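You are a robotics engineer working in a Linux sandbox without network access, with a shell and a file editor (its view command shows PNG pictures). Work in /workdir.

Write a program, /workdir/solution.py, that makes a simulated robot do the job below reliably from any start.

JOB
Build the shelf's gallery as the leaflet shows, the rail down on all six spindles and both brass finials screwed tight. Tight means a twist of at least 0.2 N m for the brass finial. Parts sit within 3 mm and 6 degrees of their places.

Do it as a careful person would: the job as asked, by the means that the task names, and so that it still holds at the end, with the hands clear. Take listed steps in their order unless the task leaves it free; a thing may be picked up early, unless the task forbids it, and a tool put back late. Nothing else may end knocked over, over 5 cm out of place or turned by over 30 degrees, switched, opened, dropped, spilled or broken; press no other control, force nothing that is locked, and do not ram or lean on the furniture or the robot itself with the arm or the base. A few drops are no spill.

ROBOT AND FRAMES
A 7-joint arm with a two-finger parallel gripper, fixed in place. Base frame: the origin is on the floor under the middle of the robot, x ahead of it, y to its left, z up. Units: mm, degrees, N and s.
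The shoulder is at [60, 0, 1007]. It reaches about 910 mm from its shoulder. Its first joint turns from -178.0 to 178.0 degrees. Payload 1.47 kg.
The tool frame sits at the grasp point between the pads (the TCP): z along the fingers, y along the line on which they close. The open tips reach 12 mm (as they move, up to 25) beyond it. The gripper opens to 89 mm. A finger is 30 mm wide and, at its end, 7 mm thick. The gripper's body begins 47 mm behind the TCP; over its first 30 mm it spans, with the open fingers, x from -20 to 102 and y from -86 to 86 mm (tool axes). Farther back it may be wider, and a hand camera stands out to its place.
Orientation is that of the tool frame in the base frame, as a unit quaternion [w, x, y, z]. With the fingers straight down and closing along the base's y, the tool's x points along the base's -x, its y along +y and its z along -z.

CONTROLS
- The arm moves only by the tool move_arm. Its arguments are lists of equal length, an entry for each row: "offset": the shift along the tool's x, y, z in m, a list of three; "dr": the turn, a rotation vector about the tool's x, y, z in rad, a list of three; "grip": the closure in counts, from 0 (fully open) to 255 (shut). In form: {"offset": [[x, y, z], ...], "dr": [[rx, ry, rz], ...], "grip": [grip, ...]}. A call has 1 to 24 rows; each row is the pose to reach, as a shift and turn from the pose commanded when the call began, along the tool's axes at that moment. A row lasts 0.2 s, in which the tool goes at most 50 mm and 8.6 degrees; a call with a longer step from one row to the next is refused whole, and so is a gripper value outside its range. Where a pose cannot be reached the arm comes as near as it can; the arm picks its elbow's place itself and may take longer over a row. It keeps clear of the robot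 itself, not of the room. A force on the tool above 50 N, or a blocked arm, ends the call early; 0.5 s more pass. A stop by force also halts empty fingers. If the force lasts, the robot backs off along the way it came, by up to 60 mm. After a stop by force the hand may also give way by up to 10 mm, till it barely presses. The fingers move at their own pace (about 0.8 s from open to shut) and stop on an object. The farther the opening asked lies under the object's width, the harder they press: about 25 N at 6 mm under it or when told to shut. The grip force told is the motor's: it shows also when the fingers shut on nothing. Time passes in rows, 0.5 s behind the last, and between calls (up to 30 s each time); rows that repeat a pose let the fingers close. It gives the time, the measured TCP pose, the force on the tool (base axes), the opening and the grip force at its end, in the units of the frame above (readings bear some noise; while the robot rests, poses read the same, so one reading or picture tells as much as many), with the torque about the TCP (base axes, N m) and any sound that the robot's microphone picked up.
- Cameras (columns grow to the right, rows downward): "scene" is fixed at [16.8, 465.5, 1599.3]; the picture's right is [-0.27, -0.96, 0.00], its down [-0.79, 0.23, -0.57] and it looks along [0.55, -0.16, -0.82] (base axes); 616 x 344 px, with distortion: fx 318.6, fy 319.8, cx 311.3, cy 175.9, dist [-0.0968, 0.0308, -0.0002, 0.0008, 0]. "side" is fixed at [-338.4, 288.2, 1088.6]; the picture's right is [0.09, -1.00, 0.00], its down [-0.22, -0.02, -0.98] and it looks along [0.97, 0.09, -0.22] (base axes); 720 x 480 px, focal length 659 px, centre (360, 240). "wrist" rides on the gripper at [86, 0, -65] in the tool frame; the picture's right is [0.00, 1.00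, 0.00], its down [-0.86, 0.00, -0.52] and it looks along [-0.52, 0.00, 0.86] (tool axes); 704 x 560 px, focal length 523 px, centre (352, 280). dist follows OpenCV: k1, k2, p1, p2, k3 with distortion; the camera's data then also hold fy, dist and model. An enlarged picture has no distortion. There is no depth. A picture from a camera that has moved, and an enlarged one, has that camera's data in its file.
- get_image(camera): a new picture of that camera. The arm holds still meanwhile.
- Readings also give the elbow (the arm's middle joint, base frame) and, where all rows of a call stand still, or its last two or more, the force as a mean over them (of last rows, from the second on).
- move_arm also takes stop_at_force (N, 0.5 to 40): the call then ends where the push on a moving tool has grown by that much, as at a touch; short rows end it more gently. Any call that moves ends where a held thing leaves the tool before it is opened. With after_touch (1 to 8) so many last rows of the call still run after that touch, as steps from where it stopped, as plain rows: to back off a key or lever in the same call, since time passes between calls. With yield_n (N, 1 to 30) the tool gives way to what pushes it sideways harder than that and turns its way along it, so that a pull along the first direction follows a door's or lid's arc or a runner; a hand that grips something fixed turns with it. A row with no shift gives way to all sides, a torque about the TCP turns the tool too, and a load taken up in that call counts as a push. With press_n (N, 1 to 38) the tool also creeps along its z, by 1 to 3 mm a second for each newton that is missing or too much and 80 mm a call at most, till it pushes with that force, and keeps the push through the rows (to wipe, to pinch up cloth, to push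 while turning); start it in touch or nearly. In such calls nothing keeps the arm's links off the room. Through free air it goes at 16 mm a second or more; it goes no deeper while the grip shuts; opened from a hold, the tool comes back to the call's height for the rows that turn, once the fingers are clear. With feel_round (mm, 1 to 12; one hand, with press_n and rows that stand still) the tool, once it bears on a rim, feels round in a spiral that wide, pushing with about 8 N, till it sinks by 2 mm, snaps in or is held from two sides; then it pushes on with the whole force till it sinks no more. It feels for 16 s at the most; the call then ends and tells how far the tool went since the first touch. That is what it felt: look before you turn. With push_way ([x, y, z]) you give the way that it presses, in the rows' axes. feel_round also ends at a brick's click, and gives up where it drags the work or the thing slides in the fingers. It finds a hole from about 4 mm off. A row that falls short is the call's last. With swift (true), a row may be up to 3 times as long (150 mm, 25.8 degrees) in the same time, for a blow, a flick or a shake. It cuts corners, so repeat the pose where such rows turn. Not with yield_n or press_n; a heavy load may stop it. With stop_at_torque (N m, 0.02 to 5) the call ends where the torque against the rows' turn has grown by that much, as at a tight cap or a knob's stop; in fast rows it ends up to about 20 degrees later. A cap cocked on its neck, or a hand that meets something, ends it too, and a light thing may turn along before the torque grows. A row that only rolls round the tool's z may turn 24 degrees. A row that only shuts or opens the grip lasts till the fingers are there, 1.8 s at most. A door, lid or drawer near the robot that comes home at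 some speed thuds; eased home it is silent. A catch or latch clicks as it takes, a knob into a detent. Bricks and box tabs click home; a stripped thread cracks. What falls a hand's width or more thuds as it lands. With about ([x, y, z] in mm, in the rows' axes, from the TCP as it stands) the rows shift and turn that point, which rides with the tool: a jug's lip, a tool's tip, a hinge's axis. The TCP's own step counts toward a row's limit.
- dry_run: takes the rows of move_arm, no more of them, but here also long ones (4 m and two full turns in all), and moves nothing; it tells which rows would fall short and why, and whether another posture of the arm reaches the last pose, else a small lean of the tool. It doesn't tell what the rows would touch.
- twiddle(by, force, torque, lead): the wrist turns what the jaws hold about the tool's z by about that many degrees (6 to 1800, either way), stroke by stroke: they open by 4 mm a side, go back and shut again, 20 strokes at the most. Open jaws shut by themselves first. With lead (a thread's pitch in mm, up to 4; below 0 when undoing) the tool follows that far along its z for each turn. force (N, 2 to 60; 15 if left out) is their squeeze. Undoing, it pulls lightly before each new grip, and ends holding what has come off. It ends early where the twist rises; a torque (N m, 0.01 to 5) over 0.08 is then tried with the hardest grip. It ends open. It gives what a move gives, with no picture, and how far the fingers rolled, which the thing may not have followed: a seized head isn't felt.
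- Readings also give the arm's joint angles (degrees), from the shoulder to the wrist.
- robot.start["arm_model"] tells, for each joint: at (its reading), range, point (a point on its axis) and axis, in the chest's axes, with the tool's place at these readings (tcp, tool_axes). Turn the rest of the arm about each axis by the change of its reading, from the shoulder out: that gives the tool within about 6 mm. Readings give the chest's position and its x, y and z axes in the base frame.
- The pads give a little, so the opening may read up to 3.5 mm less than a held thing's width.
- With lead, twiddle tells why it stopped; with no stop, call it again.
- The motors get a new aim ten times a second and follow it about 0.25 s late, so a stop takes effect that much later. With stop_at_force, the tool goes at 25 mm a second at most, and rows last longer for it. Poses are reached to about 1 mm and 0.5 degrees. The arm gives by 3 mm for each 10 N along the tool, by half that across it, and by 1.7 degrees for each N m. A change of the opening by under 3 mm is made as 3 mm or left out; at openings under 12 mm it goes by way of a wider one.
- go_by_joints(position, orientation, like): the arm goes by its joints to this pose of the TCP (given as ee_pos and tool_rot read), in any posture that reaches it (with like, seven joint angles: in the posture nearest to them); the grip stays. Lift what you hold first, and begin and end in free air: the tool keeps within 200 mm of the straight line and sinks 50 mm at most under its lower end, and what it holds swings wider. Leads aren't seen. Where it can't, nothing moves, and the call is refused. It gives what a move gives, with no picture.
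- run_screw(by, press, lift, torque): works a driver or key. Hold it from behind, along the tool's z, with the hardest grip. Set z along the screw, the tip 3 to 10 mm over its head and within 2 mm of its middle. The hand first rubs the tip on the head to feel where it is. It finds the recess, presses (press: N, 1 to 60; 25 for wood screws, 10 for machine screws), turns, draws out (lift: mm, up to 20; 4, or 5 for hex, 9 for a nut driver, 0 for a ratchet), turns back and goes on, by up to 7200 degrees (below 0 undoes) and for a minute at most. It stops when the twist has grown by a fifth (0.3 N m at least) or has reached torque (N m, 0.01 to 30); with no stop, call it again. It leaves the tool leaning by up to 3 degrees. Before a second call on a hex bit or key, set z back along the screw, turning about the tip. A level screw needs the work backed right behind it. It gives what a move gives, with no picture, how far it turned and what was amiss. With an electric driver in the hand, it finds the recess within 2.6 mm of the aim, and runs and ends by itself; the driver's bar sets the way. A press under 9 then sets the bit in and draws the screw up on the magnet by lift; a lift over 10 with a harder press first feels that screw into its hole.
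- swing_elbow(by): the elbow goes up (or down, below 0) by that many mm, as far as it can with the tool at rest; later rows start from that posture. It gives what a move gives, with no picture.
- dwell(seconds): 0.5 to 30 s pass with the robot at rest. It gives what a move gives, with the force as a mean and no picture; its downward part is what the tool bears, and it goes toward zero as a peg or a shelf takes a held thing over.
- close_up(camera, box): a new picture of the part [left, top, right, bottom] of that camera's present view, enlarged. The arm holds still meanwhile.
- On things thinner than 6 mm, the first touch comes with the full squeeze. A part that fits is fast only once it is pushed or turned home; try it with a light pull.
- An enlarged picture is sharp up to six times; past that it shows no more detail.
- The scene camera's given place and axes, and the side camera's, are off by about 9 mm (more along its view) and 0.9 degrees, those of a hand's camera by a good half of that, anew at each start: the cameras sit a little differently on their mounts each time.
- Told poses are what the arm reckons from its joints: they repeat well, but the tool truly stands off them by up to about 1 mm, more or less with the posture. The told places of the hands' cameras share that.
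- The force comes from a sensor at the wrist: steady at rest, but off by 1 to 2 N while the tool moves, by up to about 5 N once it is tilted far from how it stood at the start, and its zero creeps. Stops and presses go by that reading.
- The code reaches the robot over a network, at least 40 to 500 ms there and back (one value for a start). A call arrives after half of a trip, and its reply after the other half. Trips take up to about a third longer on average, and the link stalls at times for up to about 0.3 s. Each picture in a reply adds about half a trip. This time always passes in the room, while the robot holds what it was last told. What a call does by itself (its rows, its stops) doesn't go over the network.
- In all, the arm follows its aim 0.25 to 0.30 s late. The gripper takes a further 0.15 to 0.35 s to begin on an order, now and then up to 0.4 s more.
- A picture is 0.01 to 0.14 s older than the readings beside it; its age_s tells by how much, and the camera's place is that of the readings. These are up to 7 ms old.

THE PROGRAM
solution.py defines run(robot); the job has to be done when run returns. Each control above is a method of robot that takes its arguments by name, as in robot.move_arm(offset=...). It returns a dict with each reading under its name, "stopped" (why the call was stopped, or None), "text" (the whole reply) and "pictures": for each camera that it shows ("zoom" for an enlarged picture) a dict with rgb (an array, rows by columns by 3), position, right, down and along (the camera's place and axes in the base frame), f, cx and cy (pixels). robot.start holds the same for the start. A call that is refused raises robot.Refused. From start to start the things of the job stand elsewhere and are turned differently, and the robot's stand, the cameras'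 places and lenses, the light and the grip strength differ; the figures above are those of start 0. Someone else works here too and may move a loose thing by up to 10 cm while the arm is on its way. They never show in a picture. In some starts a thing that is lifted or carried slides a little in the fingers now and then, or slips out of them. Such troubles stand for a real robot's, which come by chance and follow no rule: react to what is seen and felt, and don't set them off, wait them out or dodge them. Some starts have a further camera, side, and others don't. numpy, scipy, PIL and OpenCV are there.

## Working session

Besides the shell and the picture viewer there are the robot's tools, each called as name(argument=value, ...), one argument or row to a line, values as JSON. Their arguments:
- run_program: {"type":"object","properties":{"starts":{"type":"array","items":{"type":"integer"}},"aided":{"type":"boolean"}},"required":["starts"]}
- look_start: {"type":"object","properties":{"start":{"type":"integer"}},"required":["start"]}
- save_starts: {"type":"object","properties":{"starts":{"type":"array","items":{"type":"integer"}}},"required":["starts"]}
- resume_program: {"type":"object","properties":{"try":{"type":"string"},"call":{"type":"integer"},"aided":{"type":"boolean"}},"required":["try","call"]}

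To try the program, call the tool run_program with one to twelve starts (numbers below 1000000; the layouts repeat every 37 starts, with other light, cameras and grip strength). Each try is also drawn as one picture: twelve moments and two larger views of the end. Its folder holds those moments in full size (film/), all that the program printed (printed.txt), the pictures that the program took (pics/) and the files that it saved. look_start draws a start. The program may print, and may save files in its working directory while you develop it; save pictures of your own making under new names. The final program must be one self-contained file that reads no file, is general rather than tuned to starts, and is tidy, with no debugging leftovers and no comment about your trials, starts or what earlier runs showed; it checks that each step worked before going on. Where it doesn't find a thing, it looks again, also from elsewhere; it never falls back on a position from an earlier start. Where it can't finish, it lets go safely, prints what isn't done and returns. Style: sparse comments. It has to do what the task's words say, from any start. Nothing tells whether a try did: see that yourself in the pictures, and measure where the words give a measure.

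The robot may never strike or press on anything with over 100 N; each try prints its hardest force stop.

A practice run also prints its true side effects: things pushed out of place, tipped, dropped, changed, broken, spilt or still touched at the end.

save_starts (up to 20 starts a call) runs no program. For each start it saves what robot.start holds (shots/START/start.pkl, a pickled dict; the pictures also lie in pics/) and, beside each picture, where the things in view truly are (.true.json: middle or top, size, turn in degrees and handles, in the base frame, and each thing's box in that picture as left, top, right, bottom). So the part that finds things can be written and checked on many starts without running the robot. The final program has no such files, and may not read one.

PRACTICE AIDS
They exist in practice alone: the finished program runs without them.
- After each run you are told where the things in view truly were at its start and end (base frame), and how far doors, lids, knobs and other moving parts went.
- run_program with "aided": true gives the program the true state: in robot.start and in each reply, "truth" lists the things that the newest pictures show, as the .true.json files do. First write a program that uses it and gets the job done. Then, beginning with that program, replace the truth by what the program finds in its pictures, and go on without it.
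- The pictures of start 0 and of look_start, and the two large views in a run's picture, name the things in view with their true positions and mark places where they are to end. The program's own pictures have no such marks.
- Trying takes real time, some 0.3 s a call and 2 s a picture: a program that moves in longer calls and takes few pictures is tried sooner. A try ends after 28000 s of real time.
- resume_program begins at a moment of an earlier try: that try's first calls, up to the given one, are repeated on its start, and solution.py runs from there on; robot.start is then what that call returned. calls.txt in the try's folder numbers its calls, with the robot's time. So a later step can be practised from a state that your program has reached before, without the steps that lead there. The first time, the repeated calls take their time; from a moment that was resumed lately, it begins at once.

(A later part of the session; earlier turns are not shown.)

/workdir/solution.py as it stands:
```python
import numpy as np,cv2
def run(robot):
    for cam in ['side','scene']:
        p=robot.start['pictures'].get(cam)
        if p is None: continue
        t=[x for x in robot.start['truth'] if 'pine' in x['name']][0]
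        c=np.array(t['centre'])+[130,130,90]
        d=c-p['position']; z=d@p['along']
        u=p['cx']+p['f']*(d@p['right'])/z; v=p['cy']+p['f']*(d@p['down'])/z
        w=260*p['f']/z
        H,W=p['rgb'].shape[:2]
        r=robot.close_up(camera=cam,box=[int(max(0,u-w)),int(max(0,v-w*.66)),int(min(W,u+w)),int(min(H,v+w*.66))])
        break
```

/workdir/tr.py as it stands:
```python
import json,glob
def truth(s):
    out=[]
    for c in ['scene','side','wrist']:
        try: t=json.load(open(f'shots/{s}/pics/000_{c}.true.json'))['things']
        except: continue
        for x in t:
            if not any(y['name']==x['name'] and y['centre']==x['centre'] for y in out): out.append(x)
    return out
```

View /workdir/v/a.png

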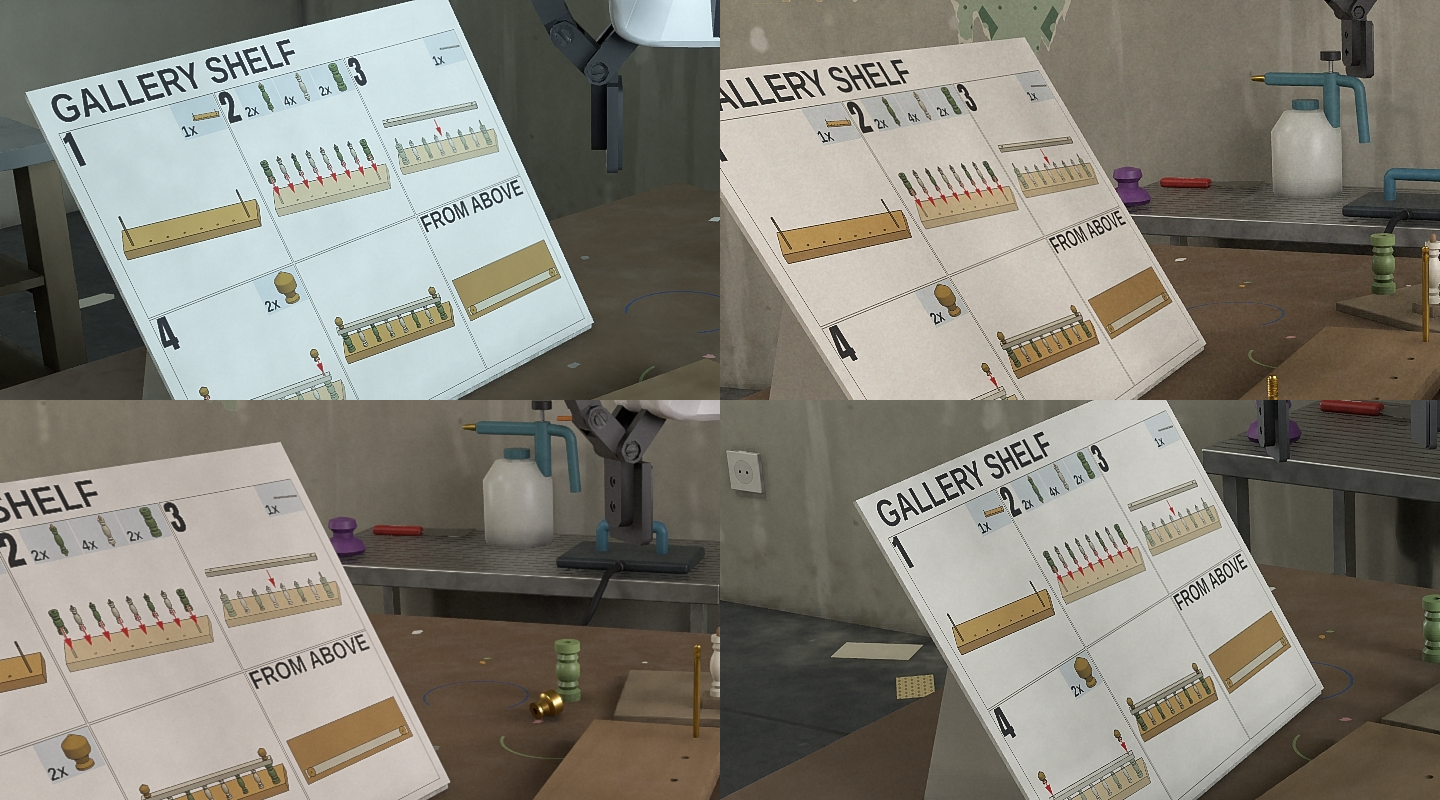

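```bash
cd /workdir; mkdir -p src; cat > src/a_base.py <<'E'
import math

import cv2
import numpy as np
from scipy.optimize import least_squares
from scipy.spatial.transform import Rotation

UP = np.array([0.0, 0.0, 1.0])


def unit(v):
    v = np.asarray(v, float)
    return v / (np.linalg.norm(v, axis=-1, keepdims=True) + 1e-12)


def norm(v):
    return float(np.linalg.norm(v))


def flat(v):
    return np.array([v[0], v[1], 0.0])


def heading(deg):
    return np.array([math.cos(math.radians(deg)), math.sin(math.radians(deg)), 0.0])


def bearing(v):
    return math.degrees(math.atan2(v[1], v[0]))


def angle(a, b):
    return math.degrees(math.acos(float(np.clip(unit(a) @ unit(b), -1, 1))))


def turn(axis, deg):
    return Rotation.from_rotvec(unit(axis) * math.radians(deg)).as_matrix()


def rotvec(R):
    return Rotation.from_matrix(R).as_rotvec()


def from_rotvec(v):
    return Rotation.from_rotvec(v).as_matrix()


def align(a, b):
    """The smallest turn that takes direction a to b."""
    c = np.cross(unit(a), unit(b))
    return turn(c if norm(c) > 1e-9 else across(a), angle(a, b))


def across(a):
    return unit(np.cross(a, [1, 0, 0] if abs(unit(a)[0]) < 0.9 else [0, 1, 0]))


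def pose(R, p):
    T = np.eye(4)
    T[:3, :3], T[:3, 3] = R, p
    return T


def inv(T):
    return pose(T[:3, :3].T, -T[:3, :3].T @ T[:3, 3])


def apply(T, p):
    return np.asarray(p, float) @ T[:3, :3].T + T[:3, 3]


def shifted(T, v):
    return pose(T[:3, :3], T[:3, 3] + v)


def turned(T, R, about):
    return pose(R @ T[:3, :3], about + R @ (T[:3, 3] - about))


def frame(z, y):
    z = unit(z)
    y = unit(y - (y @ z) * z)
    return np.column_stack([np.cross(y, z), y, z])


def blend(A, B, t):
    return pose(A[:3, :3] @ from_rotvec(t * rotvec(A[:3, :3].T @ B[:3, :3])), A[:3, 3] + t * (B[:3, 3] - A[:3, 3]))


def gap(A, B):
    return norm(A[:3, 3] - B[:3, 3]), math.degrees(norm(rotvec(A[:3, :3].T @ B[:3, :3])))


class Kinematics:
    """Closed-form kinematics of the arm; the last joint's angle spans its redundancy."""
    LINKS = [(0, 0, 0), (0, -90, 0), (0, 90, 293), (52.5, 90, 0), (77.5, 90, 342.5), (0, 90, 0), (76, -90, 247)]

    def __init__(self, start):
        model = start['arm_model']
        self.shoulder = np.array(start['chest position']) + model['point'][0]
        self.low, self.high = np.array(model['range'], float).T

    def frames(self, q):
        q = np.radians(np.atleast_2d(q))
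        T = np.tile(pose(np.eye(3), self.shoulder), (len(q), 1, 1))
        out = []
        for i, (a, alpha, d) in enumerate(self.LINKS):
            c, s = np.cos(q[:, i]), np.sin(q[:, i])
            ca, sa = math.cos(math.radians(alpha)), math.sin(math.radians(alpha))
            M = np.zeros((len(q), 4, 4))
            M[:, 0, 0], M[:, 0, 1], M[:, 0, 3] = c, -s, a
            M[:, 1, 0], M[:, 1, 1], M[:, 1, 2], M[:, 1, 3] = s * ca, c * ca, -sa, -sa * d
            M[:, 2, 0], M[:, 2, 1], M[:, 2, 2], M[:, 2, 3] = s * sa, c * sa, ca, ca * d
            M[:, 3, 3] = 1
            T = T @ M
            out.append(T)
        return np.stack(out, 1)

    def postures(self, T, q7=None):
        q7 = np.radians(np.arange(-170, 171, 5.0) if q7 is None else q7)
        R, z7 = T[:3, :3], T[:3, 2]
        x6 = np.outer(np.cos(q7), R[:, 0]) - np.outer(np.sin(q7), R[:, 1])
        z6 = np.cross(x6, z7)
        W = T[:3, 3] - 247 * z7 - 76 * x6 - self.shoulder
        L = np.linalg.norm(W, axis=1)
        l1, l2 = math.hypot(293, 52.5), math.hypot(342.5, 77.5)
        b1, b2 = math.atan2(52.5, 293), math.atan2(77.5, 342.5)
        ok = (L < l1 + l2 - 0.5) & (L > 200)
        q7, x6, z6, W, L = q7[ok], x6[ok], z6[ok], W[ok], L[ok]
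        w = W / L[:, None]
        at_wrist = np.arccos((L * L + l2 * l2 - l1 * l1) / (2 * L * l2))
        at_shoulder = np.arccos((L * L + l1 * l1 - l2 * l2) / (2 * L * l1))
        q4 = math.pi - at_wrist - at_shoulder - b1 - b2
        e1 = unit(z6 - np.sum(z6 * w, 1)[:, None] * w)
        e2 = np.cross(w, e1)
        g = at_wrist + b2
        c = np.sum(z6 * w, 1) / np.tan(g) / (np.sum(z6 * e1, 1) + 1e-12)
        out = []
        for sign in (1, -1):
            n = c[:, None] * e1 + sign * np.sqrt(np.clip(1 - c * c, 0, 1))[:, None] * e2
            z5 = np.cos(g)[:, None] * w - np.sin(g)[:, None] * n
            h = (at_shoulder + b1)[:, None]
            z3, x3 = np.cos(h) * w + np.sin(h) * n, np.sin(h) * w - np.cos(h) * n
            z4 = np.cross(x3, z3)
            x4 = np.cos(q4)[:, None] * x3 + np.sin(q4)[:, None] * z3
            x5 = np.cross(z5, z6)
            q5 = np.arctan2(np.sum(np.cross(x4, x5) * z5, 1), np.sum(x4 * x5, 1))
            q6 = np.arctan2(np.sum(np.cross(x5, x6) * z6, 1), np.sum(x5 * x6, 1))
            for flip in (1, -1):
                q2 = flip * np.arccos(np.clip(z3[:, 2], -1, 1))
                q1 = np.arctan2(flip * z3[:, 1], flip * z3[:, 0])
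                z2 = np.column_stack([-np.sin(q1), np.cos(q1), 0 * q1])
                x2 = np.cross(z2, z3)
                q3 = np.arctan2(np.sum(np.cross(x2, x3) * z3, 1), np.sum(x2 * x3, 1))
                out.append(np.degrees(np.column_stack([q1, q2, q3, q4, q5, q6, q7]))[np.abs(c) <= 1])
        q = np.vstack(out)
        return q[np.all((q > self.low + 3) & (q < self.high - 3), 1)]
E
python3 -c "
exec(open('src/a_base.py').read())
import pickle,time
for s in [0,1,5,10]:
    d=pickle.load(open(f'shots/{s}/start.pkl','rb'))
    k=Kinematics(d)
    q=np.array(d['arm_model']['at'])
    F=k.frames(q)[0]
    print(q,F[-1][:3,3],d['ee_pos'],F[3][:3,3],d['elbow']); print(F[-1][:3,:3].round(3))
    t=time.time();Q=k.postures(F[-1]);print(time.time()-t,len(Q))
    print(np.abs(k.frames(Q)[:,-1]-F[-1]).max())
    print(k.postures(F[-1],[q[6]]).round(1))
"
```

```text
[-98.29 -53.    65.26 123.52  46.53  86.94 130.95] [ 597.43481253  269.98736901 1308.41308185] [457.5, -69.0, 988.8] [ 138.91560485  211.49576196 1200.77887382] [139.0, 211.9, 1201.2]
[[-0.538 -0.524  0.66 ]
 [-0.813  0.53  -0.242]
 [-0.223 -0.667 -0.711]]
0.001138925552368164 35
8.478764357278123e-10
[[  81.7   53.  -114.7  123.5   46.5   86.9  131. ]
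 [ -98.3  -53.    65.3  123.5   46.5   86.9  131. ]
 [-137.1  -74.8   -3.6  123.5  133.5  127.3  131. ]]
[ 5.6490e+01 -2.1070e+01  1.2000e-01  1.2366e+02  4.0000e-02  7.7430e+01
 -1.2342e+02] [ 244.08914347  280.3006308  1598.35991915] [264.0, 309.6, 1053.6] [  28.80063474  -46.92006357 1299.18471948] [29.0, -47.1, 1299.0]
[[-0.814 -0.283  0.507]
 [ 0.281  0.572  0.77 ]
 [-0.508  0.77  -0.386]]
0.0008177757263183594 25
1.3801582099404186e-10
[[ 5.650e+01 -2.110e+01  1.000e-01  1.237e+02  0.000e+00  7.740e+01
  -1.234e+02]]
[ 4.1940e+01 -3.6000e-01  4.4000e-01  1.0198e+02  1.0000e-02  7.8440e+01
 -1.3758e+02] [ 457.35502629  362.93283767 1254.00001509] [412.6, 322.2, 1060.4] [  97.21109942   34.25623757 1300.12407176] [97.0, 34.0, 1300.0]
[[-0.953 -0.042  0.299]
 [ 0.043  0.961  0.273]
 [-0.299  0.273 -0.914]]
0.0011432170867919922 48
1.3941416909801774e-09
[[  41.9   -0.4    0.4  102.     0.    78.4 -137.6]]
[ 96.78 -22.25   1.58 127.61   0.63  74.73 -82.09] [   7.81337057  296.49962195 1643.24547329] [4.9, 360.0, 1035.1] [  65.82598692  -62.10635987 1298.15486208] [66.0, -62.0, 1297.9]
[[-0.985  0.092 -0.146]
 [-0.116  0.272  0.955]
 [ 0.128  0.958 -0.257]]
0.0009341239929199219 20
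1.1618794815149158e-10
[[ 96.8 -22.3   1.6 127.6   0.6  74.7 -82.1]]
```

```bash
cd /workdir; python3 - <<'E'
s=open('src/a_base.py').read()
s=s.replace("q = np.radians(np.atleast_2d(q))\n","q = np.radians(np.atleast_2d(q) * [1, 1, 1, -1, 1, 1, 1] + [0, 0, 0, 180, 0, 0, 0])\n")
s=s.replace("[q1, q2, q3, q4, q5, q6, q7]","[q1, q2, q3, math.pi - q4, q5, q6, q7]")
open('src/a_base.py','w').write(s)
E
python3 -c "
exec(open('src/a_base.py').read())
np.set_printoptions(suppress=True,precision=2,linewidth=150)
import pickle,time
for s in [0,1,6,10]:
    d=pickle.load(open(f'shots/{s}/start.pkl','rb'))
    k=Kinematics(d)
    q=np.array(d['arm_model']['at'])
    F=k.frames(q)[0]
    print(q,F[-1][:3,3],d['ee_pos'],F[3][:3,3],d['elbow']); print(F[-1][:3,:3].round(3).ravel())
    Q=k.postures(F[-1])
    print(np.abs(k.frames(Q)[:,-1]-F[-1]).max())
    print(k.postures(F[-1],[q[6]]).round(1))
"
```

```text
[-98.29 -53.    65.26 123.52  46.53  86.94 130.95] [457.4  -69.17 988.55] [457.5, -69.0, 988.8] [ 138.92  211.5  1200.78] [139.0, 211.9, 1201.2]
[-1. -0. -0. -0.  1. -0.  0. -0. -1.]
1.2956888895132579e-09
[[  81.7   53.  -114.7  123.5   46.5   86.9  131. ]
 [ -98.3  -53.    65.3  123.5   46.5   86.9  131. ]]
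[  56.49  -21.07    0.12  123.66    0.04   77.43 -123.42] [ 263.91  309.61 1053.14] [264.0, 309.6, 1053.6] [  28.8   -46.92 1299.18] [29.0, -47.1, 1299.0]
[-1. -0. -0. -0.  1. -0.  0. -0. -1.]
9.56333678914234e-10
[[  56.5  -21.1    0.1  123.7    0.    77.4 -123.4]]
[  73.73  -38.2   -37.16  125.14  -22.06   87.17 -135.96] [ 372.19  121.2  1071.14] [372.1, 121.2, 1071.2] [  48.89 -151.06 1263.23] [48.9, -150.9, 1263.0]
[-1. -0.  0. -0.  1. -0. -0. -0. -1.]
3.913100954378024e-10
[[-106.3   38.2  142.8  125.1  -22.1   87.2 -136. ]
 [  73.7  -38.2  -37.2  125.1  -22.1   87.2 -136. ]]
[ 96.78 -22.25   1.58 127.61   0.63  74.73 -82.09] [   5.04  359.91 1034.99] [4.9, 360.0, 1035.1] [  65.83  -62.11 1298.15] [66.0, -62.0, 1297.9]
[-1. -0.  0. -0.  1. -0. -0. -0. -1.]
1.0204530553892255e-09
[[ 96.8 -22.3   1.6 127.6   0.6  74.7 -82.1]]
```

```bash
cd /workdir; mkdir -p exp; cat > exp/lib0.py <<'E'
import pickle
np.set_printoptions(suppress=True,precision=2,linewidth=170)
def rpose(r):
    w,x,y,z=r['tool_rot']
    return pose(Rotation.from_quat([x,y,z,w]).as_matrix(),r['ee_pos'])
def quat(T):
    x,y,z,w=Rotation.from_matrix(T[:3,:3]).as_quat(); return [float(w),float(x),float(y),float(z)]
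def down(p,camyaw,tilt=0):
    x=heading(camyaw); R=np.column_stack([x,np.cross(-UP,x),-UP])
    return pose(R@turn([0,1,0],tilt),p)
class A:
    def __init__(s,robot):
        s.robot=robot; s.k=Kinematics(robot.start); s.r=robot.start; s.cmd=rpose(s.r); s.grip=0; s.log=[]
    @property
    def T(s): return rpose(s.r)
    @property
    def q(s): return np.array(s.r['joint angles'])
    def show(s,tag=''):
        r=s.r; print(tag,'t',r['time'],r['ee_pos'],'err',s.T[:3,3]-s.cmd[:3,3],'%.2f'%gap(s.T,s.cmd)[1],'F',r['wrist_force'],r['ft_torque'],'w',r['width'],r['grasp_force'],r['stopped'] or '')
    def jump(s,T):
        Q=s.k.postures(T,np.arange(-170,171,2.))
        c=np.abs(Q-s.q)@[1,1,1,1,1,1,.3]+2*np.abs(Q[:,2])
        q=Q[np.argmin(c)]
        s.r=s.robot.go_by_joints(position=T[:3,3].tolist(),orientation=quat(T),like=q.tolist()); s.cmd=T.copy()
        return q
    def rows(s,Ts,grips=None,**kw):
        I=inv(s.cmd); Ds=[I@T for T in Ts]
        g=grips or [s.grip]*len(Ts)
        s.r=s.robot.move_arm(offset=[(D[:3,3]/1000).tolist() for D in Ds],dr=[rotvec(D[:3,:3]).tolist() for D in Ds],grip=[int(x) for x in g],**kw)
        s.grip=g[-1]
        s.cmd=s.T if (s.r['stopped'] or 'press_n' in kw) else Ts[-1].copy()
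    def line(s,T,step=40,**kw):
        d,a=gap(s.cmd,T); n=max(1,math.ceil(d/step),math.ceil(a/8)); A0=s.cmd.copy()
        Ts=[blend(A0,T,(i+1)/n) for i in range(n)]
        for i in range(0,n,24):
            s.rows(Ts[i:i+24],**kw)
            if s.r['stopped']: break
    def hand(s,g,n=1): s.rows([s.cmd]*n,[g]*n)
    def pic(s,cam='wrist',tag=''):
        r=s.robot.get_image(camera=cam); p=r['pictures'][cam]; s.log.append((tag,p,s.T,s.r['width'])); return p
    def zoom(s,P,size,cam='wrist',tag=''):
        if cam=='wrist':
            T=s.T; c=apply(T,[86,0,-65]); rt=T[:3,1]; dn=T[:3,:3]@[-.856,0,-.517]; al=T[:3,:3]@[-.517,0,.856]; f,cx,cy,W,H=522.6,352,280,704,560
        else:
            p=s.robot.start['pictures'][cam] if cam in s.robot.start.get('pictures',{}) else s.pic(cam); c,rt,dn,al,f,cx,cy=[p[k] for k in ['position','right','down','along','f','cx','cy']]; H,W=p['rgb'].shape[:2]
        d=np.array(P)-c; z=d@al; u=cx+f*(d@rt)/z; v=cy+f*(d@dn)/z; w=size/2*f/z; h=w*H/W
        r=s.robot.close_up(camera=cam,box=[int(max(0,u-w)),int(max(0,v-h)),int(min(W,u+w)),int(min(H,v+h))]); p=r['pictures']['zoom']
        s.log.append((tag,p,s.T,s.r['width'])); return p
    def save(s): pickle.dump(s.log,open('log.pkl','wb'))
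def things(r,n): return [x for x in r['truth'] if n in x['name']]
E
cat > exp/e1.py <<'E'
def run(robot):
    a=A(robot)
    try:
        q=a.jump(down([480,290,950],45)); a.show('jump'); print(q,a.q); print(a.r['text']); print(a.r.keys())
        a.pic(tag='shelf')
        a.line(down([520,380,900],45)); a.show('line'); print(a.q, a.r.get('pictures',{}).keys()); print(a.r['text'])
        a.line(down([520,380,900],45)); a.show('again')
        a.pic()
        a.line(shifted(a.cmd,[0.3,0,0])); a.show('0.3')
        a.line(shifted(a.cmd,[0,0.5,0.5])); a.show('0.5')
        a.line(down([400,480,900],90)); a.show('line'); print(a.q)
        a.pic()
        a.zoom([310,421,768],90)
        a.line(down([400,560,860],135)); a.show('line'); print(a.q)
        a.pic()
        a.zoom([374,607,761],60)
        a.line(down([420,250,900],0)); a.line(down([370,250,790],0)); a.show()
        for g in [0,60,120,170,200,230,255]:
            a.hand(g,2); a.show('g%d'%g)
            if g in (0,200,255): a.pic(); a.zoom(a.T[:3,3]-[0,0,-20],220,'side')
            a.line(down([370,250,740],0),step=4,stop_at_force=3); a.show(' touch')
            a.line(down([370,250,790],0))
    finally:
        a.save()
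E
cat src/a_base.py exp/lib0.py exp/e1.py > solution.py
```

```text
(no output)
```

run_program(
  starts=[0],
)

```text
start 0: the program ran to its end; ended at 52 s after 42 calls; force stops 0; side effects: none; picture: runs/005_start0/film.png
truly, at the start (base frame, mm): pine shelf board middle [580.0, 386.0, 791.0], turned -45.0 degrees; white gallery spindle middle [268.0, 559.0, 787.0], turned -45.0 degrees; green gallery spindle middle [318.0, 509.0, 787.0], turned -45.0 degrees; white gallery spindle middle [311.0, 601.0, 787.0], turned -45.0 degrees; gallery post middle [310.0, 421.0, 768.0], turned 59.0 degrees; white gallery spindle middle [706.0, 105.0, 787.0], turned -55.0 degrees; green gallery spindle middle [746.0, 48.0, 787.0], turned -55.0 degrees; white gallery spindle middle [755.0, 139.0, 787.0], turned -55.0 degrees; gallery post middle [872.0, 215.0, 768.0], turned -155.0 degrees; gallery rail middle [506.0, 295.0, 746.0], turned -43.0 degrees; brass finial middle [374.0, 607.0, 761.0], turned -121.0 degrees; brass finial middle [792.0, 47.0, 761.0], turned 118.0 degrees; rail board middle [496.0, 235.0, 748.0], turned -45.0 degrees; baluster board middle [771.0, 108.0, 749.0], turned -55.0 degrees
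truly, at the end (base frame, mm): pine shelf board middle [580.0, 386.0, 791.0], turned -45.0 degrees; white gallery spindle middle [268.0, 559.0, 787.0], turned -45.0 degrees; green gallery spindle middle [318.0, 509.0, 787.0], turned -45.0 degrees; white gallery spindle middle [311.0, 601.0, 787.0], turned -45.0 degrees; gallery post middle [310.0, 421.0, 768.0], turned 59.0 degrees; white gallery spindle middle [706.0, 105.0, 787.0], turned -55.0 degrees; green gallery spindle middle [746.0, 48.0, 787.0], turned -55.0 degrees; white gallery spindle middle [755.0, 139.0, 787.0], turned -55.0 degrees; gallery post middle [872.0, 215.0, 768.0], turned -155.0 degrees; gallery rail middle [506.0, 295.0, 746.0], turned -43.0 degrees; brass finial middle [374.0, 607.0, 761.0], turned -121.0 degrees; brass finial middle [792.0, 47.0, 761.0], turned 118.0 degrees; rail board middle [496.0, 235.0, 748.0], turned -45.0 degrees; spindle board middle [332.0, 573.0, 749.0], turned -45.0 degrees; baluster board middle [771.0, 108.0, 749.0], turned -55.0 degrees
-0.2 -0.2  0.1] 0.11 F [0.1, 0.2, 0.6] [-0.02, 0.01, 0.0] w 88.8 0.0 
 touch t 22.6 [369.4, 249.4, 761.2] err [0. 0. 0.] 0.00 F [0.0, -0.1, 0.6] [0.0, 0.0, 0.0] w 88.8 0.2 stopped in row 9: the force on the tool changed by as much as was asked; the commanded pose now lies on the row's line, as far along as the tool got
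g60 t 25.1 [370.1, 250.6, 790.1] err [0.1 0.6 0.1] 0.11 F [0.2, 0.1, 0.0] [-0.01, 0.03, -0.01] w 68.0 0.0 
 touch t 27.7 [370.5, 250.9, 759.0] err [0. 0. 0.] 0.00 F [-0.1, 0.1, 1.0] [-0.03, 0.01, 0.01] w 68.0 0.2 stopped in row 10: the force on the tool changed by as much as was asked; the commanded pose now lies on the row's line, as far along as the tool got
g120 t 30.0 [369.8, 249.2, 789.5] err [-0.2 -0.8 -0.5] 0.16 F [0.4, 0.2, 0.3] [-0.03, 0.06, -0.01] w 46.8 0.1 
 touch t 32.4 [369.6, 249.1, 763.3] err [0. 0. 0.] 0.00 F [-0.4, -0.3, 0.8] [0.05, -0.04, 0.0] w 46.8 0.2 stopped in row 9: the force on the tool changed by as much as was asked; the commanded pose now lies on the row's line, as far along as the tool got
g170 t 34.9 [370.4, 250.5, 790.0] err [0.4 0.5 0. ] 0.20 F [0.2, 0.2, 0.0] [-0.03, 0.02, 0.01] w 30.0 0.1 
 touch t 37.2 [371.0, 250.8, 764.8] err [0. 0. 0.] 0.00 F [0.1, -0.2, 0.9] [0.06, 0.03, 0.0] w 30.0 0.0 stopped in row 8: the force on the tool changed by as much as was asked; the commanded pose now lies on the row's line, as far along as the tool got
g200 t 39.4 [369.6, 249.3, 789.7] err [-0.4 -0.7 -0.3] 0.47 F [0.2, 0.2, -0.1] [-0.03, 0.02, 0.0] w 18.8 0.1 
 touch t 42.0 [369.0, 249.7, 765.2] err [0. 0. 0.] 0.00 F [0.3, -0.1, 1.1] [0.04, 0.07, 0.01] w 18.8 0.0 stopped in row 8: the force on the tool changed by as much as was asked; the commanded pose now lies on the row's line, as far along as the tool got
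g230 t 44.3 [370.2, 249.3, 789.7] err [ 0.2 -0.7 -0.3] 0.16 F [0.1, 0.2, 0.3] [-0.03, 0.02, 0.0] w 8.0 0.1 
 touch t 46.6 [371.3, 250.0, 765.0] err [0. 0. 0.] 0.00 F [-0.2, 0.2, 0.1] [-0.02, -0.04, 0.0] w 8.0 0.2 stopped in row 9: the force on the tool changed by as much as was asked; the commanded pose now lies on the row's line, as far along as the tool got
g255 t 48.9 [368.8, 249.3, 789.5] err [-1.2 -0.7 -0.5] 0.16 F [0.2, 0.3, 0.1] [-0.04, 0.02, 0.0] w 0.0 20.3 
 touch t 51.5 [369.4, 249.3, 764.3] err [0. 0. 0.] 0.00 F [-0.3, 0.1, 1.7] [-0.02, 0.01, 0.01] w 0.0 20.4 stopped in row 9: the force on the tool changed by as much as was asked; the commanded pose now lies on the row's line, as far along as the tool got
```

```bash
cd /workdir; d=$(ls -d runs/* | tail -1); ls $d $d/pics | head -60 | tr '\n' ' '; 
```

```text
runs/005_start0: calls.txt film film.png log.pkl pics printed.txt solution.py  runs/005_start0/pics: 000_scene.json 000_scene.png 000_side.json 000_side.png 000_wrist.json 000_wrist.png 002_wrist.json 002_wrist.png 006_wrist.json 006_wrist.png 010_wrist.json 010_wrist.png 011_zoom.json 011_zoom.png 014_wrist.json 014_wrist.png 015_zoom.json 015_zoom.png 020_wrist.json 020_wrist.png 021_zoom.json 021_zoom.png 037_wrist.json 037_wrist.png 038_zoom.json 038_zoom.png 046_wrist.json 046_wrist.png 047_zoom.json 047_zoom.png 
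```

```bash
cd /workdir; head -48 runs/005_start0/printed.txt | cut -c1-220; cat > mont.py <<'E'
import sys,cv2,numpy as np,pickle
def mont(ims,cols=3,w=480,out='v/a.png',rgb=True):
    h=int(w*560/704)
    t=[]
    for im in ims:
        s=min(w/im.shape[1],h/im.shape[0]); r=cv2.resize(im,None,fx=s,fy=s,interpolation=cv2.INTER_AREA if s<1 else cv2.INTER_LINEAR)
        c=np.zeros((h,w,3),np.uint8); c[:r.shape[0],:r.shape[1]]=r[:h,:w]; t.append(c)
    while len(t)%cols: t.append(np.zeros_like(t[0]))
    g=np.vstack([np.hstack(t[i:i+cols]) for i in range(0,len(t),cols)])
    cv2.imwrite(out,g[:,:,::-1] if rgb else g)
if __name__=='__main__':
    cols=int(sys.argv[1]); w=int(sys.argv[2])
    mont([cv2.imread(f) for f in sys.argv[3:]],cols,w,rgb=False)
E
python3 mont.py 3 500 runs/005_start0/pics/0{02,06,10,11,14,15,20,21,37,38,46,47}*.png
```

```text
jump t 4.3 [479.7, 290.3, 950.6] err [-0.3  0.3  0.6] 0.31 F [0.1, -0.2, 0.1] [0.04, 0.01, 0.0] w 88.8 0.2 
[-77.15 -56.82  83.73 104.89  56.41  87.01 -48.  ] [-76.5 -54.1  85.2 105.3  54.   84.7 -46.8]
time: 4.3
ee_pos: [479.7, 290.3, 950.6]
tool_rot: [0.002, 0.923, 0.384, 0.001]
wrist_force: [0.1, -0.2, 0.1]
ft_torque: [0.04, 0.01, 0.0]
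width: 88.8
grasp_force: 0.2
joint angles: [-76.5, -54.1, 85.2, 105.3, 54.0, 84.7, -46.8]
elbow: [56.0, 241.1, 1182.0]
chest position: [-0.1, -0.1, 1006.9]
chest axes: [[1.0, 0.0, 0.0], [0.0, 1.0, 0.0], [0.0, 0.0, 1.0]]
dict_keys(['stopped', 'text', 'time', 'ee_pos', 'tool_rot', 'wrist_force', 'ft_torque', 'width', 'grasp_force', 'joint angles', 'elbow', 'chest position', 'chest axes', 'pictures'])
line t 5.7 [520.4, 379.5, 900.1] err [ 0.4 -0.5  0.1] 0.14 F [0.0, -0.3, 0.4] [0.03, -0.01, 0.01] w 88.8 0.0 
[-90.1 -60.2  99.3  86.5  59.3  83.7 -37.4] dict_keys([])
time: 5.7
ee_pos: [520.4, 379.5, 900.1]
tool_rot: [0.001, 0.924, 0.382, 0.0]
wrist_force: [0.0, -0.3, 0.4]
ft_torque: [0.03, -0.01, 0.01]
width: 88.8
grasp_force: 0.0
joint angles: [-90.1, -60.2, 99.3, 86.5, 59.3, 83.7, -37.4]
elbow: [111.8, 257.9, 1144.9]
joints allow a turn about the tool's z of: [210.0, -150.0]
chest position: [-0.1, -0.1, 1006.9]
chest axes: [[1.0, 0.0, 0.0], [0.0, 1.0, 0.0], [0.0, 0.0, 1.0]]
again t 6.5 [519.7, 380.0, 899.6] err [-0.3  0.  -0.4] 0.12 F [0.1, 0.1, 0.2] [-0.01, 0.01, 0.0] w 88.8 0.1 
0.3 t 7.5 [519.8, 379.9, 899.6] err [-0.5 -0.1 -0.4] 0.12 F [0.0, 0.0, 0.1] [0.0, 0.0, 0.01] w 88.8 0.1 
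0.5 t 8.4 [520.1, 381.0, 900.8] err [-0.2  0.5  0.3] 0.12 F [-0.1, -0.1, 0.0] [0.01, -0.01, 0.0] w 88.8 0.0 
line t 10.2 [400.2, 480.1, 899.8] err [ 0.2  0.1 -0.2] 0.20 F [0.4, -0.1, 0.1] [0.01, 0.05, -0.01] w 88.8 0.2 
[-73.6 -56.3 101.9  89.4  55.5  80.4 -66.4]
line t 12.4 [399.9, 559.9, 860.0] err [-0.1 -0.1  0. ] 0.31 F [0.1, -0.3, -0.2] [0.04, 0.01, 0.0] w 88.8 0.1 
[ -85.9  -61.5  115.3   69.8   53.8   79.3 -100.4]
 t 18.8 [369.9, 249.8, 790.1] err [-0.1 -0.2  0.1] 0.23 F [0.1, 0.3, 0.5] [-0.04, 0.02, 0.0] w 88.8 0.1 
g0 t 19.8 [369.8, 249.8, 790.1] err [-0.2 -0.2  0.1] 0.11 F [0.1, 0.2, 0.6] [-0.02, 0.01, 0.0] w 88.8 0.0 
 touch t 22.6 [369.4, 249.4, 761.2] err [0. 0. 0.] 0.00 F [0.0, -0.1, 0.6] [0.0, 0.0, 0.0] w 88.8 0.2 stopped in row 9: the force on the tool changed by as much as was asked; the commanded pose now lies on the row's line
g60 t 25.1 [370.1, 250.6, 790.1] err [0.1 0.6 0.1] 0.11 F [0.2, 0.1, 0.0] [-0.01, 0.03, -0.01] w 68.0 0.0 
 touch t 27.7 [370.5, 250.9, 759.0] err [0. 0. 0.] 0.00 F [-0.1, 0.1, 1.0] [-0.03, 0.01, 0.01] w 68.0 0.2 stopped in row 10: the force on the tool changed by as much as was asked; the commanded pose now lies on the row's
g120 t 30.0 [369.8, 249.2, 789.5] err [-0.2 -0.8 -0.5] 0.16 F [0.4, 0.2, 0.3] [-0.03, 0.06, -0.01] w 46.8 0.1 
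 touch t 32.4 [369.6, 249.1, 763.3] err [0. 0. 0.] 0.00 F [-0.4, -0.3, 0.8] [0.05, -0.04, 0.0] w 46.8 0.2 stopped in row 9: the force on the tool changed by as much as was asked; the commanded pose now lies on the row's 
g170 t 34.9 [370.4, 250.5, 790.0] err [0.4 0.5 0. ] 0.20 F [0.2, 0.2, 0.0] [-0.03, 0.02, 0.01] w 30.0 0.1 
 touch t 37.2 [371.0, 250.8, 764.8] err [0. 0. 0.] 0.00 F [0.1, -0.2, 0.9] [0.06, 0.03, 0.0] w 30.0 0.0 stopped in row 8: the force on the tool changed by as much as was asked; the commanded pose now lies on the row's li
g200 t 39.4 [369.6, 249.3, 789.7] err [-0.4 -0.7 -0.3] 0.47 F [0.2, 0.2, -0.1] [-0.03, 0.02, 0.0] w 18.8 0.1 
 touch t 42.0 [369.0, 249.7, 765.2] err [0. 0. 0.] 0.00 F [0.3, -0.1, 1.1] [0.04, 0.07, 0.01] w 18.8 0.0 stopped in row 8: the force on the tool changed by as much as was asked; the commanded pose now lies on the row's l
g230 t 44.3 [370.2, 249.3, 789.7] err [ 0.2 -0.7 -0.3] 0.16 F [0.1, 0.2, 0.3] [-0.03, 0.02, 0.0] w 8.0 0.1 
 touch t 46.6 [371.3, 250.0, 765.0] err [0. 0. 0.] 0.00 F [-0.2, 0.2, 0.1] [-0.02, -0.04, 0.0] w 8.0 0.2 stopped in row 9: the force on the tool changed by as much as was asked; the commanded pose now lies on the row's l
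```

View /workdir/v/a.png

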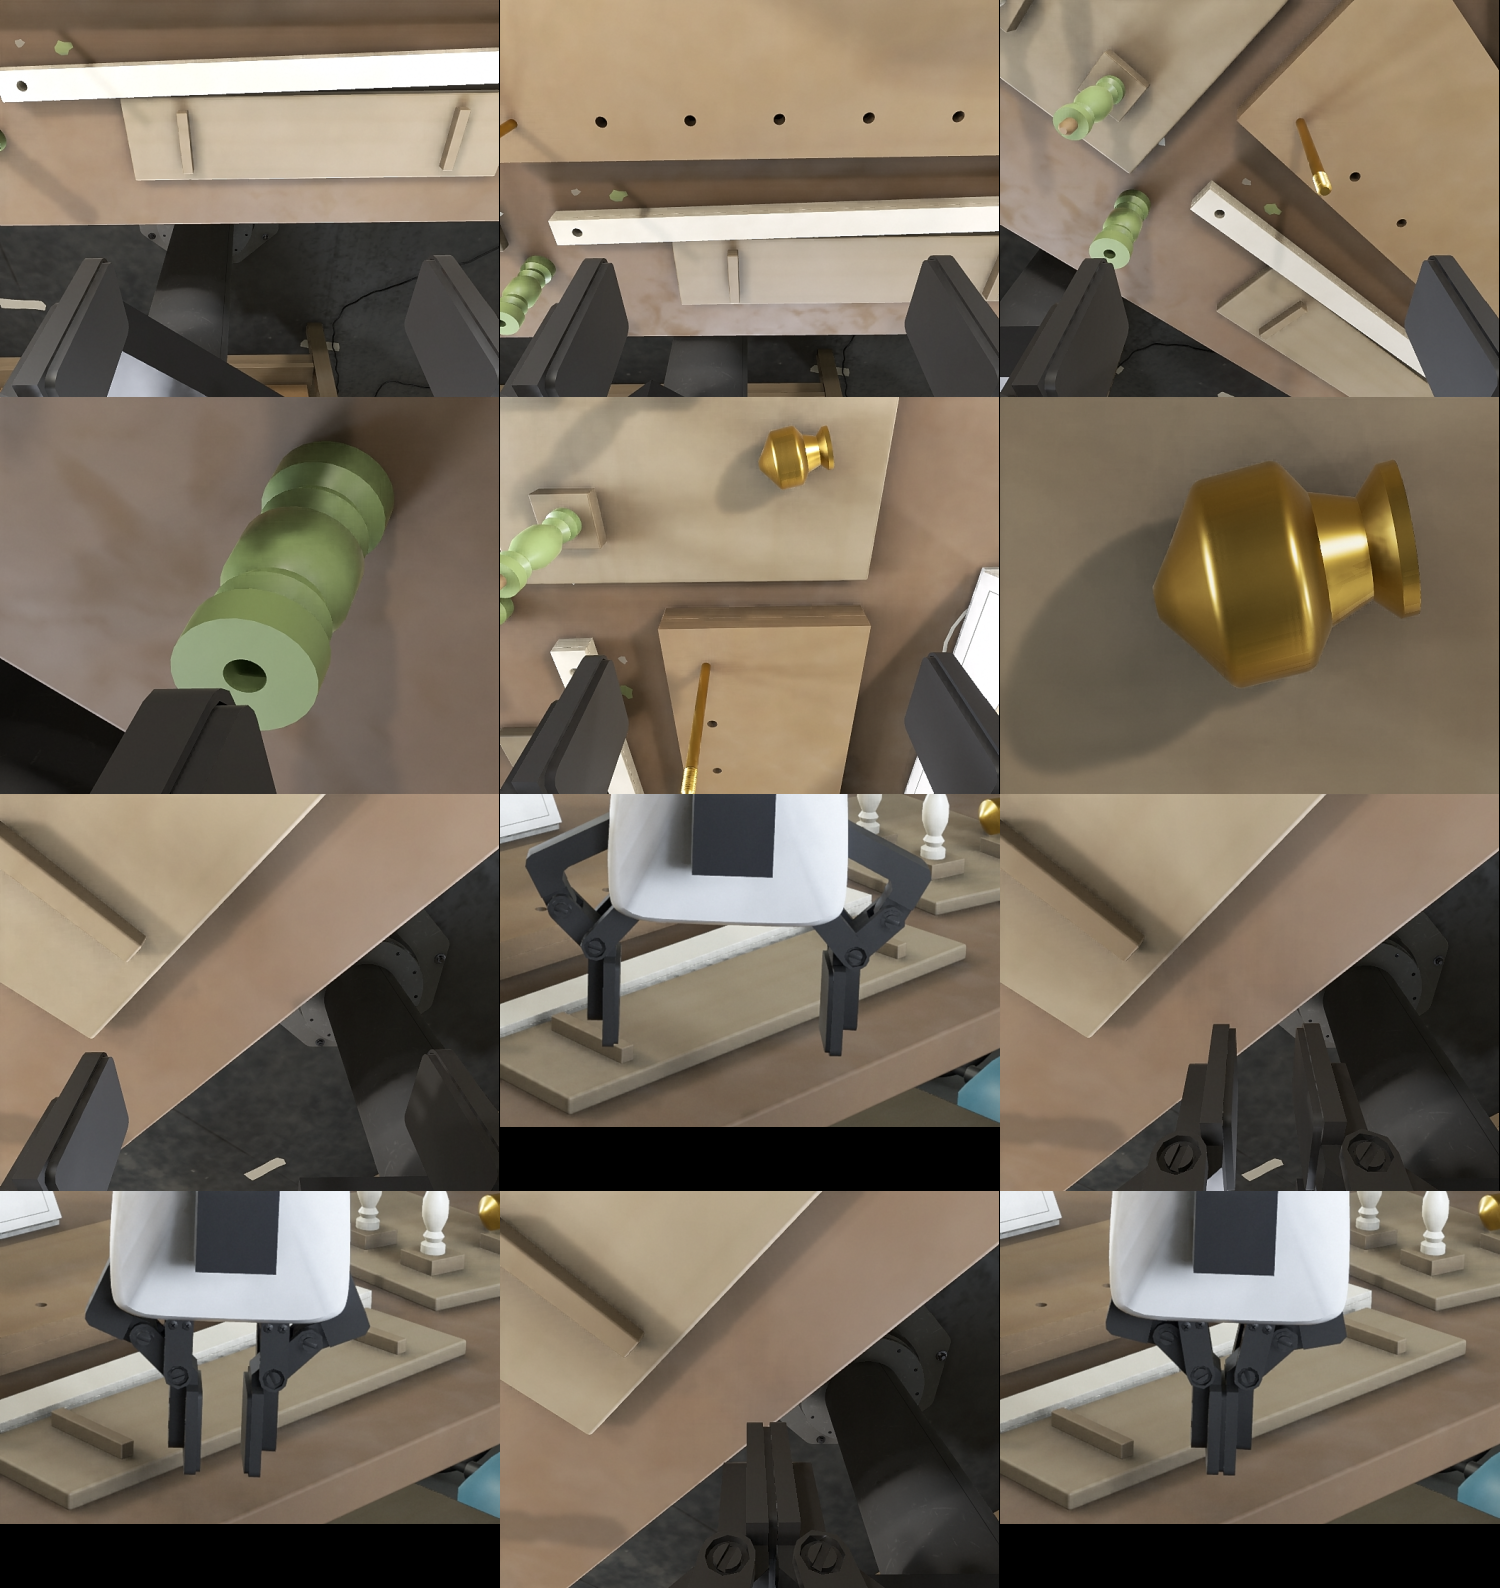

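```bash
cd /workdir
cat > exp/e2.py <<'E'
def view(a,P,yaw,tilt,dist):
    T=down([0,0,0],yaw,tilt); al=T[:3,:3]@unit([-.517,0,.856])
    d=unit(T[:3,:3]@unit([-.517,0,.856])-0.13*(T[:3,:3]@[-.856,0,-.517]))
    c=np.array(P)-dist*d
    return pose(T[:3,:3],c-T[:3,:3]@[86,0,-65])
def go(a,T):
    hi=max(a.cmd[2,3],T[2,3],930)
    a.line(shifted(a.cmd,[0,0,hi-a.cmd[2,3]]))
    a.line(shifted(T,[0,0,hi-T[2,3]])); a.line(T); a.show()
def run(robot):
    a=A(robot)
    try:
        a.jump(down([480,290,980],45))
        go(a,down([520,380,880],45))
        for g in [0,100,170,255]:
            a.hand(g,2); w=a.r['width']
            a.pic(tag='fing')
            for sg in ([-1,1] if g<170 else [0]):
                a.zoom(apply(a.T,[0,sg*(w/2),12]),70,tag='fing')
        a.hand(0,2)
        C=np.array([555,361,768])
        for yaw,tilt,dist in [(45,0,330),(0,0,330),(-45,10,330),(90,0,330),(135,10,330),(45,-30,330),(45,20,300),(-40,-25,330),(130,-25,330)]:
            go(a,view(a,C,yaw,tilt,dist)); a.pic(tag='shelf')
        for P,sz,tag,vs in [([318,509,790],100,'sp',[(45,0),(0,25),(100,25)]),([310,421,768],90,'post',[(0,25),(-60,20),(100,0)]),([374,607,761],55,'fin',[(60,-30),(60,0),(120,0),(0,0)]),([427,490,810],110,'rod',[(0,20),(120,20)]),([372,420,750],70,'rail',[(45,-20),(100,0)])]:
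            for yaw,tilt in vs:
                go(a,view(a,P,yaw,tilt,230)); a.zoom(P,sz,tag=tag)
    finally:
        a.save()
E
cat src/a_base.py exp/lib0.py exp/e2.py | sed 's/^import pickle/import pickle,functools\nLOG=open("log.txt","w"); print=functools.partial(print,file=LOG,flush=True)/' > solution.py; python3 -c "
exec(open('src/a_base.py').read()); exec(open('exp/lib0.py').read())
print(down([0,0,0],0,20))"
```

```text
[[ 0.94  0.    0.34  0.  ]
 [ 0.   -1.    0.    0.  ]
 [ 0.34  0.   -0.94  0.  ]
 [ 0.    0.    0.    1.  ]]
```

run_program(
  starts=[0],
  aided=true,
)

```text
start 0: the program crashed; ended at 62 s after 59 calls; force stops 0; side effects: gallery rest on the floor; trim bench is still touched; picture: runs/006_start0/film.png
truly, at the start (base frame, mm): pine shelf board middle [580.0, 386.0, 791.0], turned -45.0 degrees; white gallery spindle middle [268.0, 559.0, 787.0], turned -45.0 degrees; green gallery spindle middle [318.0, 509.0, 787.0], turned -45.0 degrees; white gallery spindle middle [311.0, 601.0, 787.0], turned -45.0 degrees; gallery post middle [310.0, 421.0, 768.0], turned 59.0 degrees; white gallery spindle middle [706.0, 105.0, 787.0], turned -55.0 degrees; green gallery spindle middle [746.0, 48.0, 787.0], turned -55.0 degrees; white gallery spindle middle [755.0, 139.0, 787.0], turned -55.0 degrees; gallery post middle [872.0, 215.0, 768.0], turned -155.0 degrees; gallery rail middle [506.0, 295.0, 746.0], turned -43.0 degrees; brass finial middle [374.0, 607.0, 761.0], turned -121.0 degrees; brass finial middle [792.0, 47.0, 761.0], turned 118.0 degrees; rail board middle [496.0, 235.0, 748.0], turned -45.0 degrees; baluster board middle [771.0, 108.0, 749.0], turned -55.0 degrees
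truly, at the end (base frame, mm): pine shelf board middle [580.0, 386.0, 791.0], turned -45.0 degrees; white gallery spindle middle [268.0, 559.0, 787.0], turned -45.0 degrees; green gallery spindle middle [318.0, 509.0, 787.0], turned -45.0 degrees; white gallery spindle middle [311.0, 601.0, 787.0], turned -45.0 degrees; gallery post middle [310.0, 421.0, 768.0], turned 59.0 degrees; white gallery spindle middle [706.0, 105.0, 787.0], turned -55.0 degrees; green gallery spindle middle [746.0, 48.0, 787.0], turned -55.0 degrees; white gallery spindle middle [755.0, 139.0, 787.0], turned -55.0 degrees; gallery post middle [872.0, 215.0, 768.0], turned -155.0 degrees; gallery rail middle [522.0, 295.0, 746.0], turned -46.0 degrees; brass finial middle [374.0, 607.0, 761.0], turned -121.0 degrees; brass finial middle [792.0, 47.0, 761.0], turned 118.0 degrees; baluster board middle [771.0, 108.0, 749.0], turned -55.0 degrees; spindle board middle [332.0, 573.0, 749.0], turned -45.0 degrees
Traceback (most recent call last):
  File "solution.py", line 234, in run
    go(a,view(a,P,yaw,tilt,230)); a.zoom(P,sz,tag=tag)
                                  ~~~~~~^^^^^^^^^^^^^^
  File "solution.py", line 205, in zoom
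    r=s.robot.close_up(camera=cam,box=[int(max(0,u-w)),int(max(0,v-h)),int(min(W,u+w)),int(min(H,v+h))]); p=r['pictures']['zoom']
Refused: -107 is not a number from 0 to 560
```

```bash
cd /workdir; cut -c1-200 runs/006_start0/log.txt; python3 mont.py 4 400 runs/006_start0/film/{03,04,05,06,07,08,09,11}*.png
```

```text
 t 7.6 [519.7, 380.4, 880.7] err [-0.3  0.4  0.7] 0.08 F [-0.2, -0.6, 0.0] [0.1, -0.02, 0.0] w 88.8 0.0 
 t 21.8 [588.1, 393.8, 1004.7] err [ 0.03 -0.27 -0.41] 0.08 F [0.0, 0.0, 0.1] [0.0, 0.0, 0.0] w 88.8 0.1 
 t 25.5 [602.0, 360.9, 1005.4] err [ 0.23 -0.1   0.29] 0.11 F [0.2, 0.1, 0.3] [-0.01, 0.03, 0.0] w 88.8 0.0 
 t 29.2 [558.5, 357.4, 1010.0] err [ 0.05 -0.15  0.37] 0.28 F [0.1, 0.0, 0.1] [0.0, 0.0, -0.01] w 88.8 0.1 
 t 35.0 [554.9, 407.6, 1004.9] err [-0.1  -0.17 -0.21] 0.18 F [0.1, 0.0, 0.0] [0.0, 0.02, 0.0] w 88.8 0.1 
 t 38.8 [551.5, 364.4, 1010.0] err [-0.05 -0.05  0.37] 0.19 F [-0.1, 0.3, 0.0] [-0.05, 0.01, 0.01] w 88.8 0.1 
 t 42.5 [560.2, 415.4, 959.3] err [-107.27  -58.07    9.34] 74.35 F [0.1, 0.6, -0.1] [-0.08, 0.03, 0.01] w 88.8 0.1 
 t 48.1 [628.8, 245.8, 878.5] err [101.45 -87.55 -98.37] 74.48 F [-0.9, -0.3, 0.1] [0.0, 0.01, -0.11] w 88.8 0.0 
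 t 51.9 [659.0, 286.6, 875.4] err [ -5.23  17.26 -87.73] 130.76 F [-0.5, -0.5, 0.4] [-0.01, 0.0, -0.06] w 88.8 0.2 
 t 57.1 [603.5, 217.7, 789.3] err [ 140.16 -252.53 -173.83] 70.89 F [-3.0, 7.6, 33.1] [-1.47, 0.96, -0.47] w 86.8 0.0 
 t 61.8 [463.5, 180.3, 766.1] err [ 140.88 -333.32 -169.46] 72.58 F [13.0, -3.6, 25.1] [-0.26, -1.03, -0.25] w 87.5 0.1 
```

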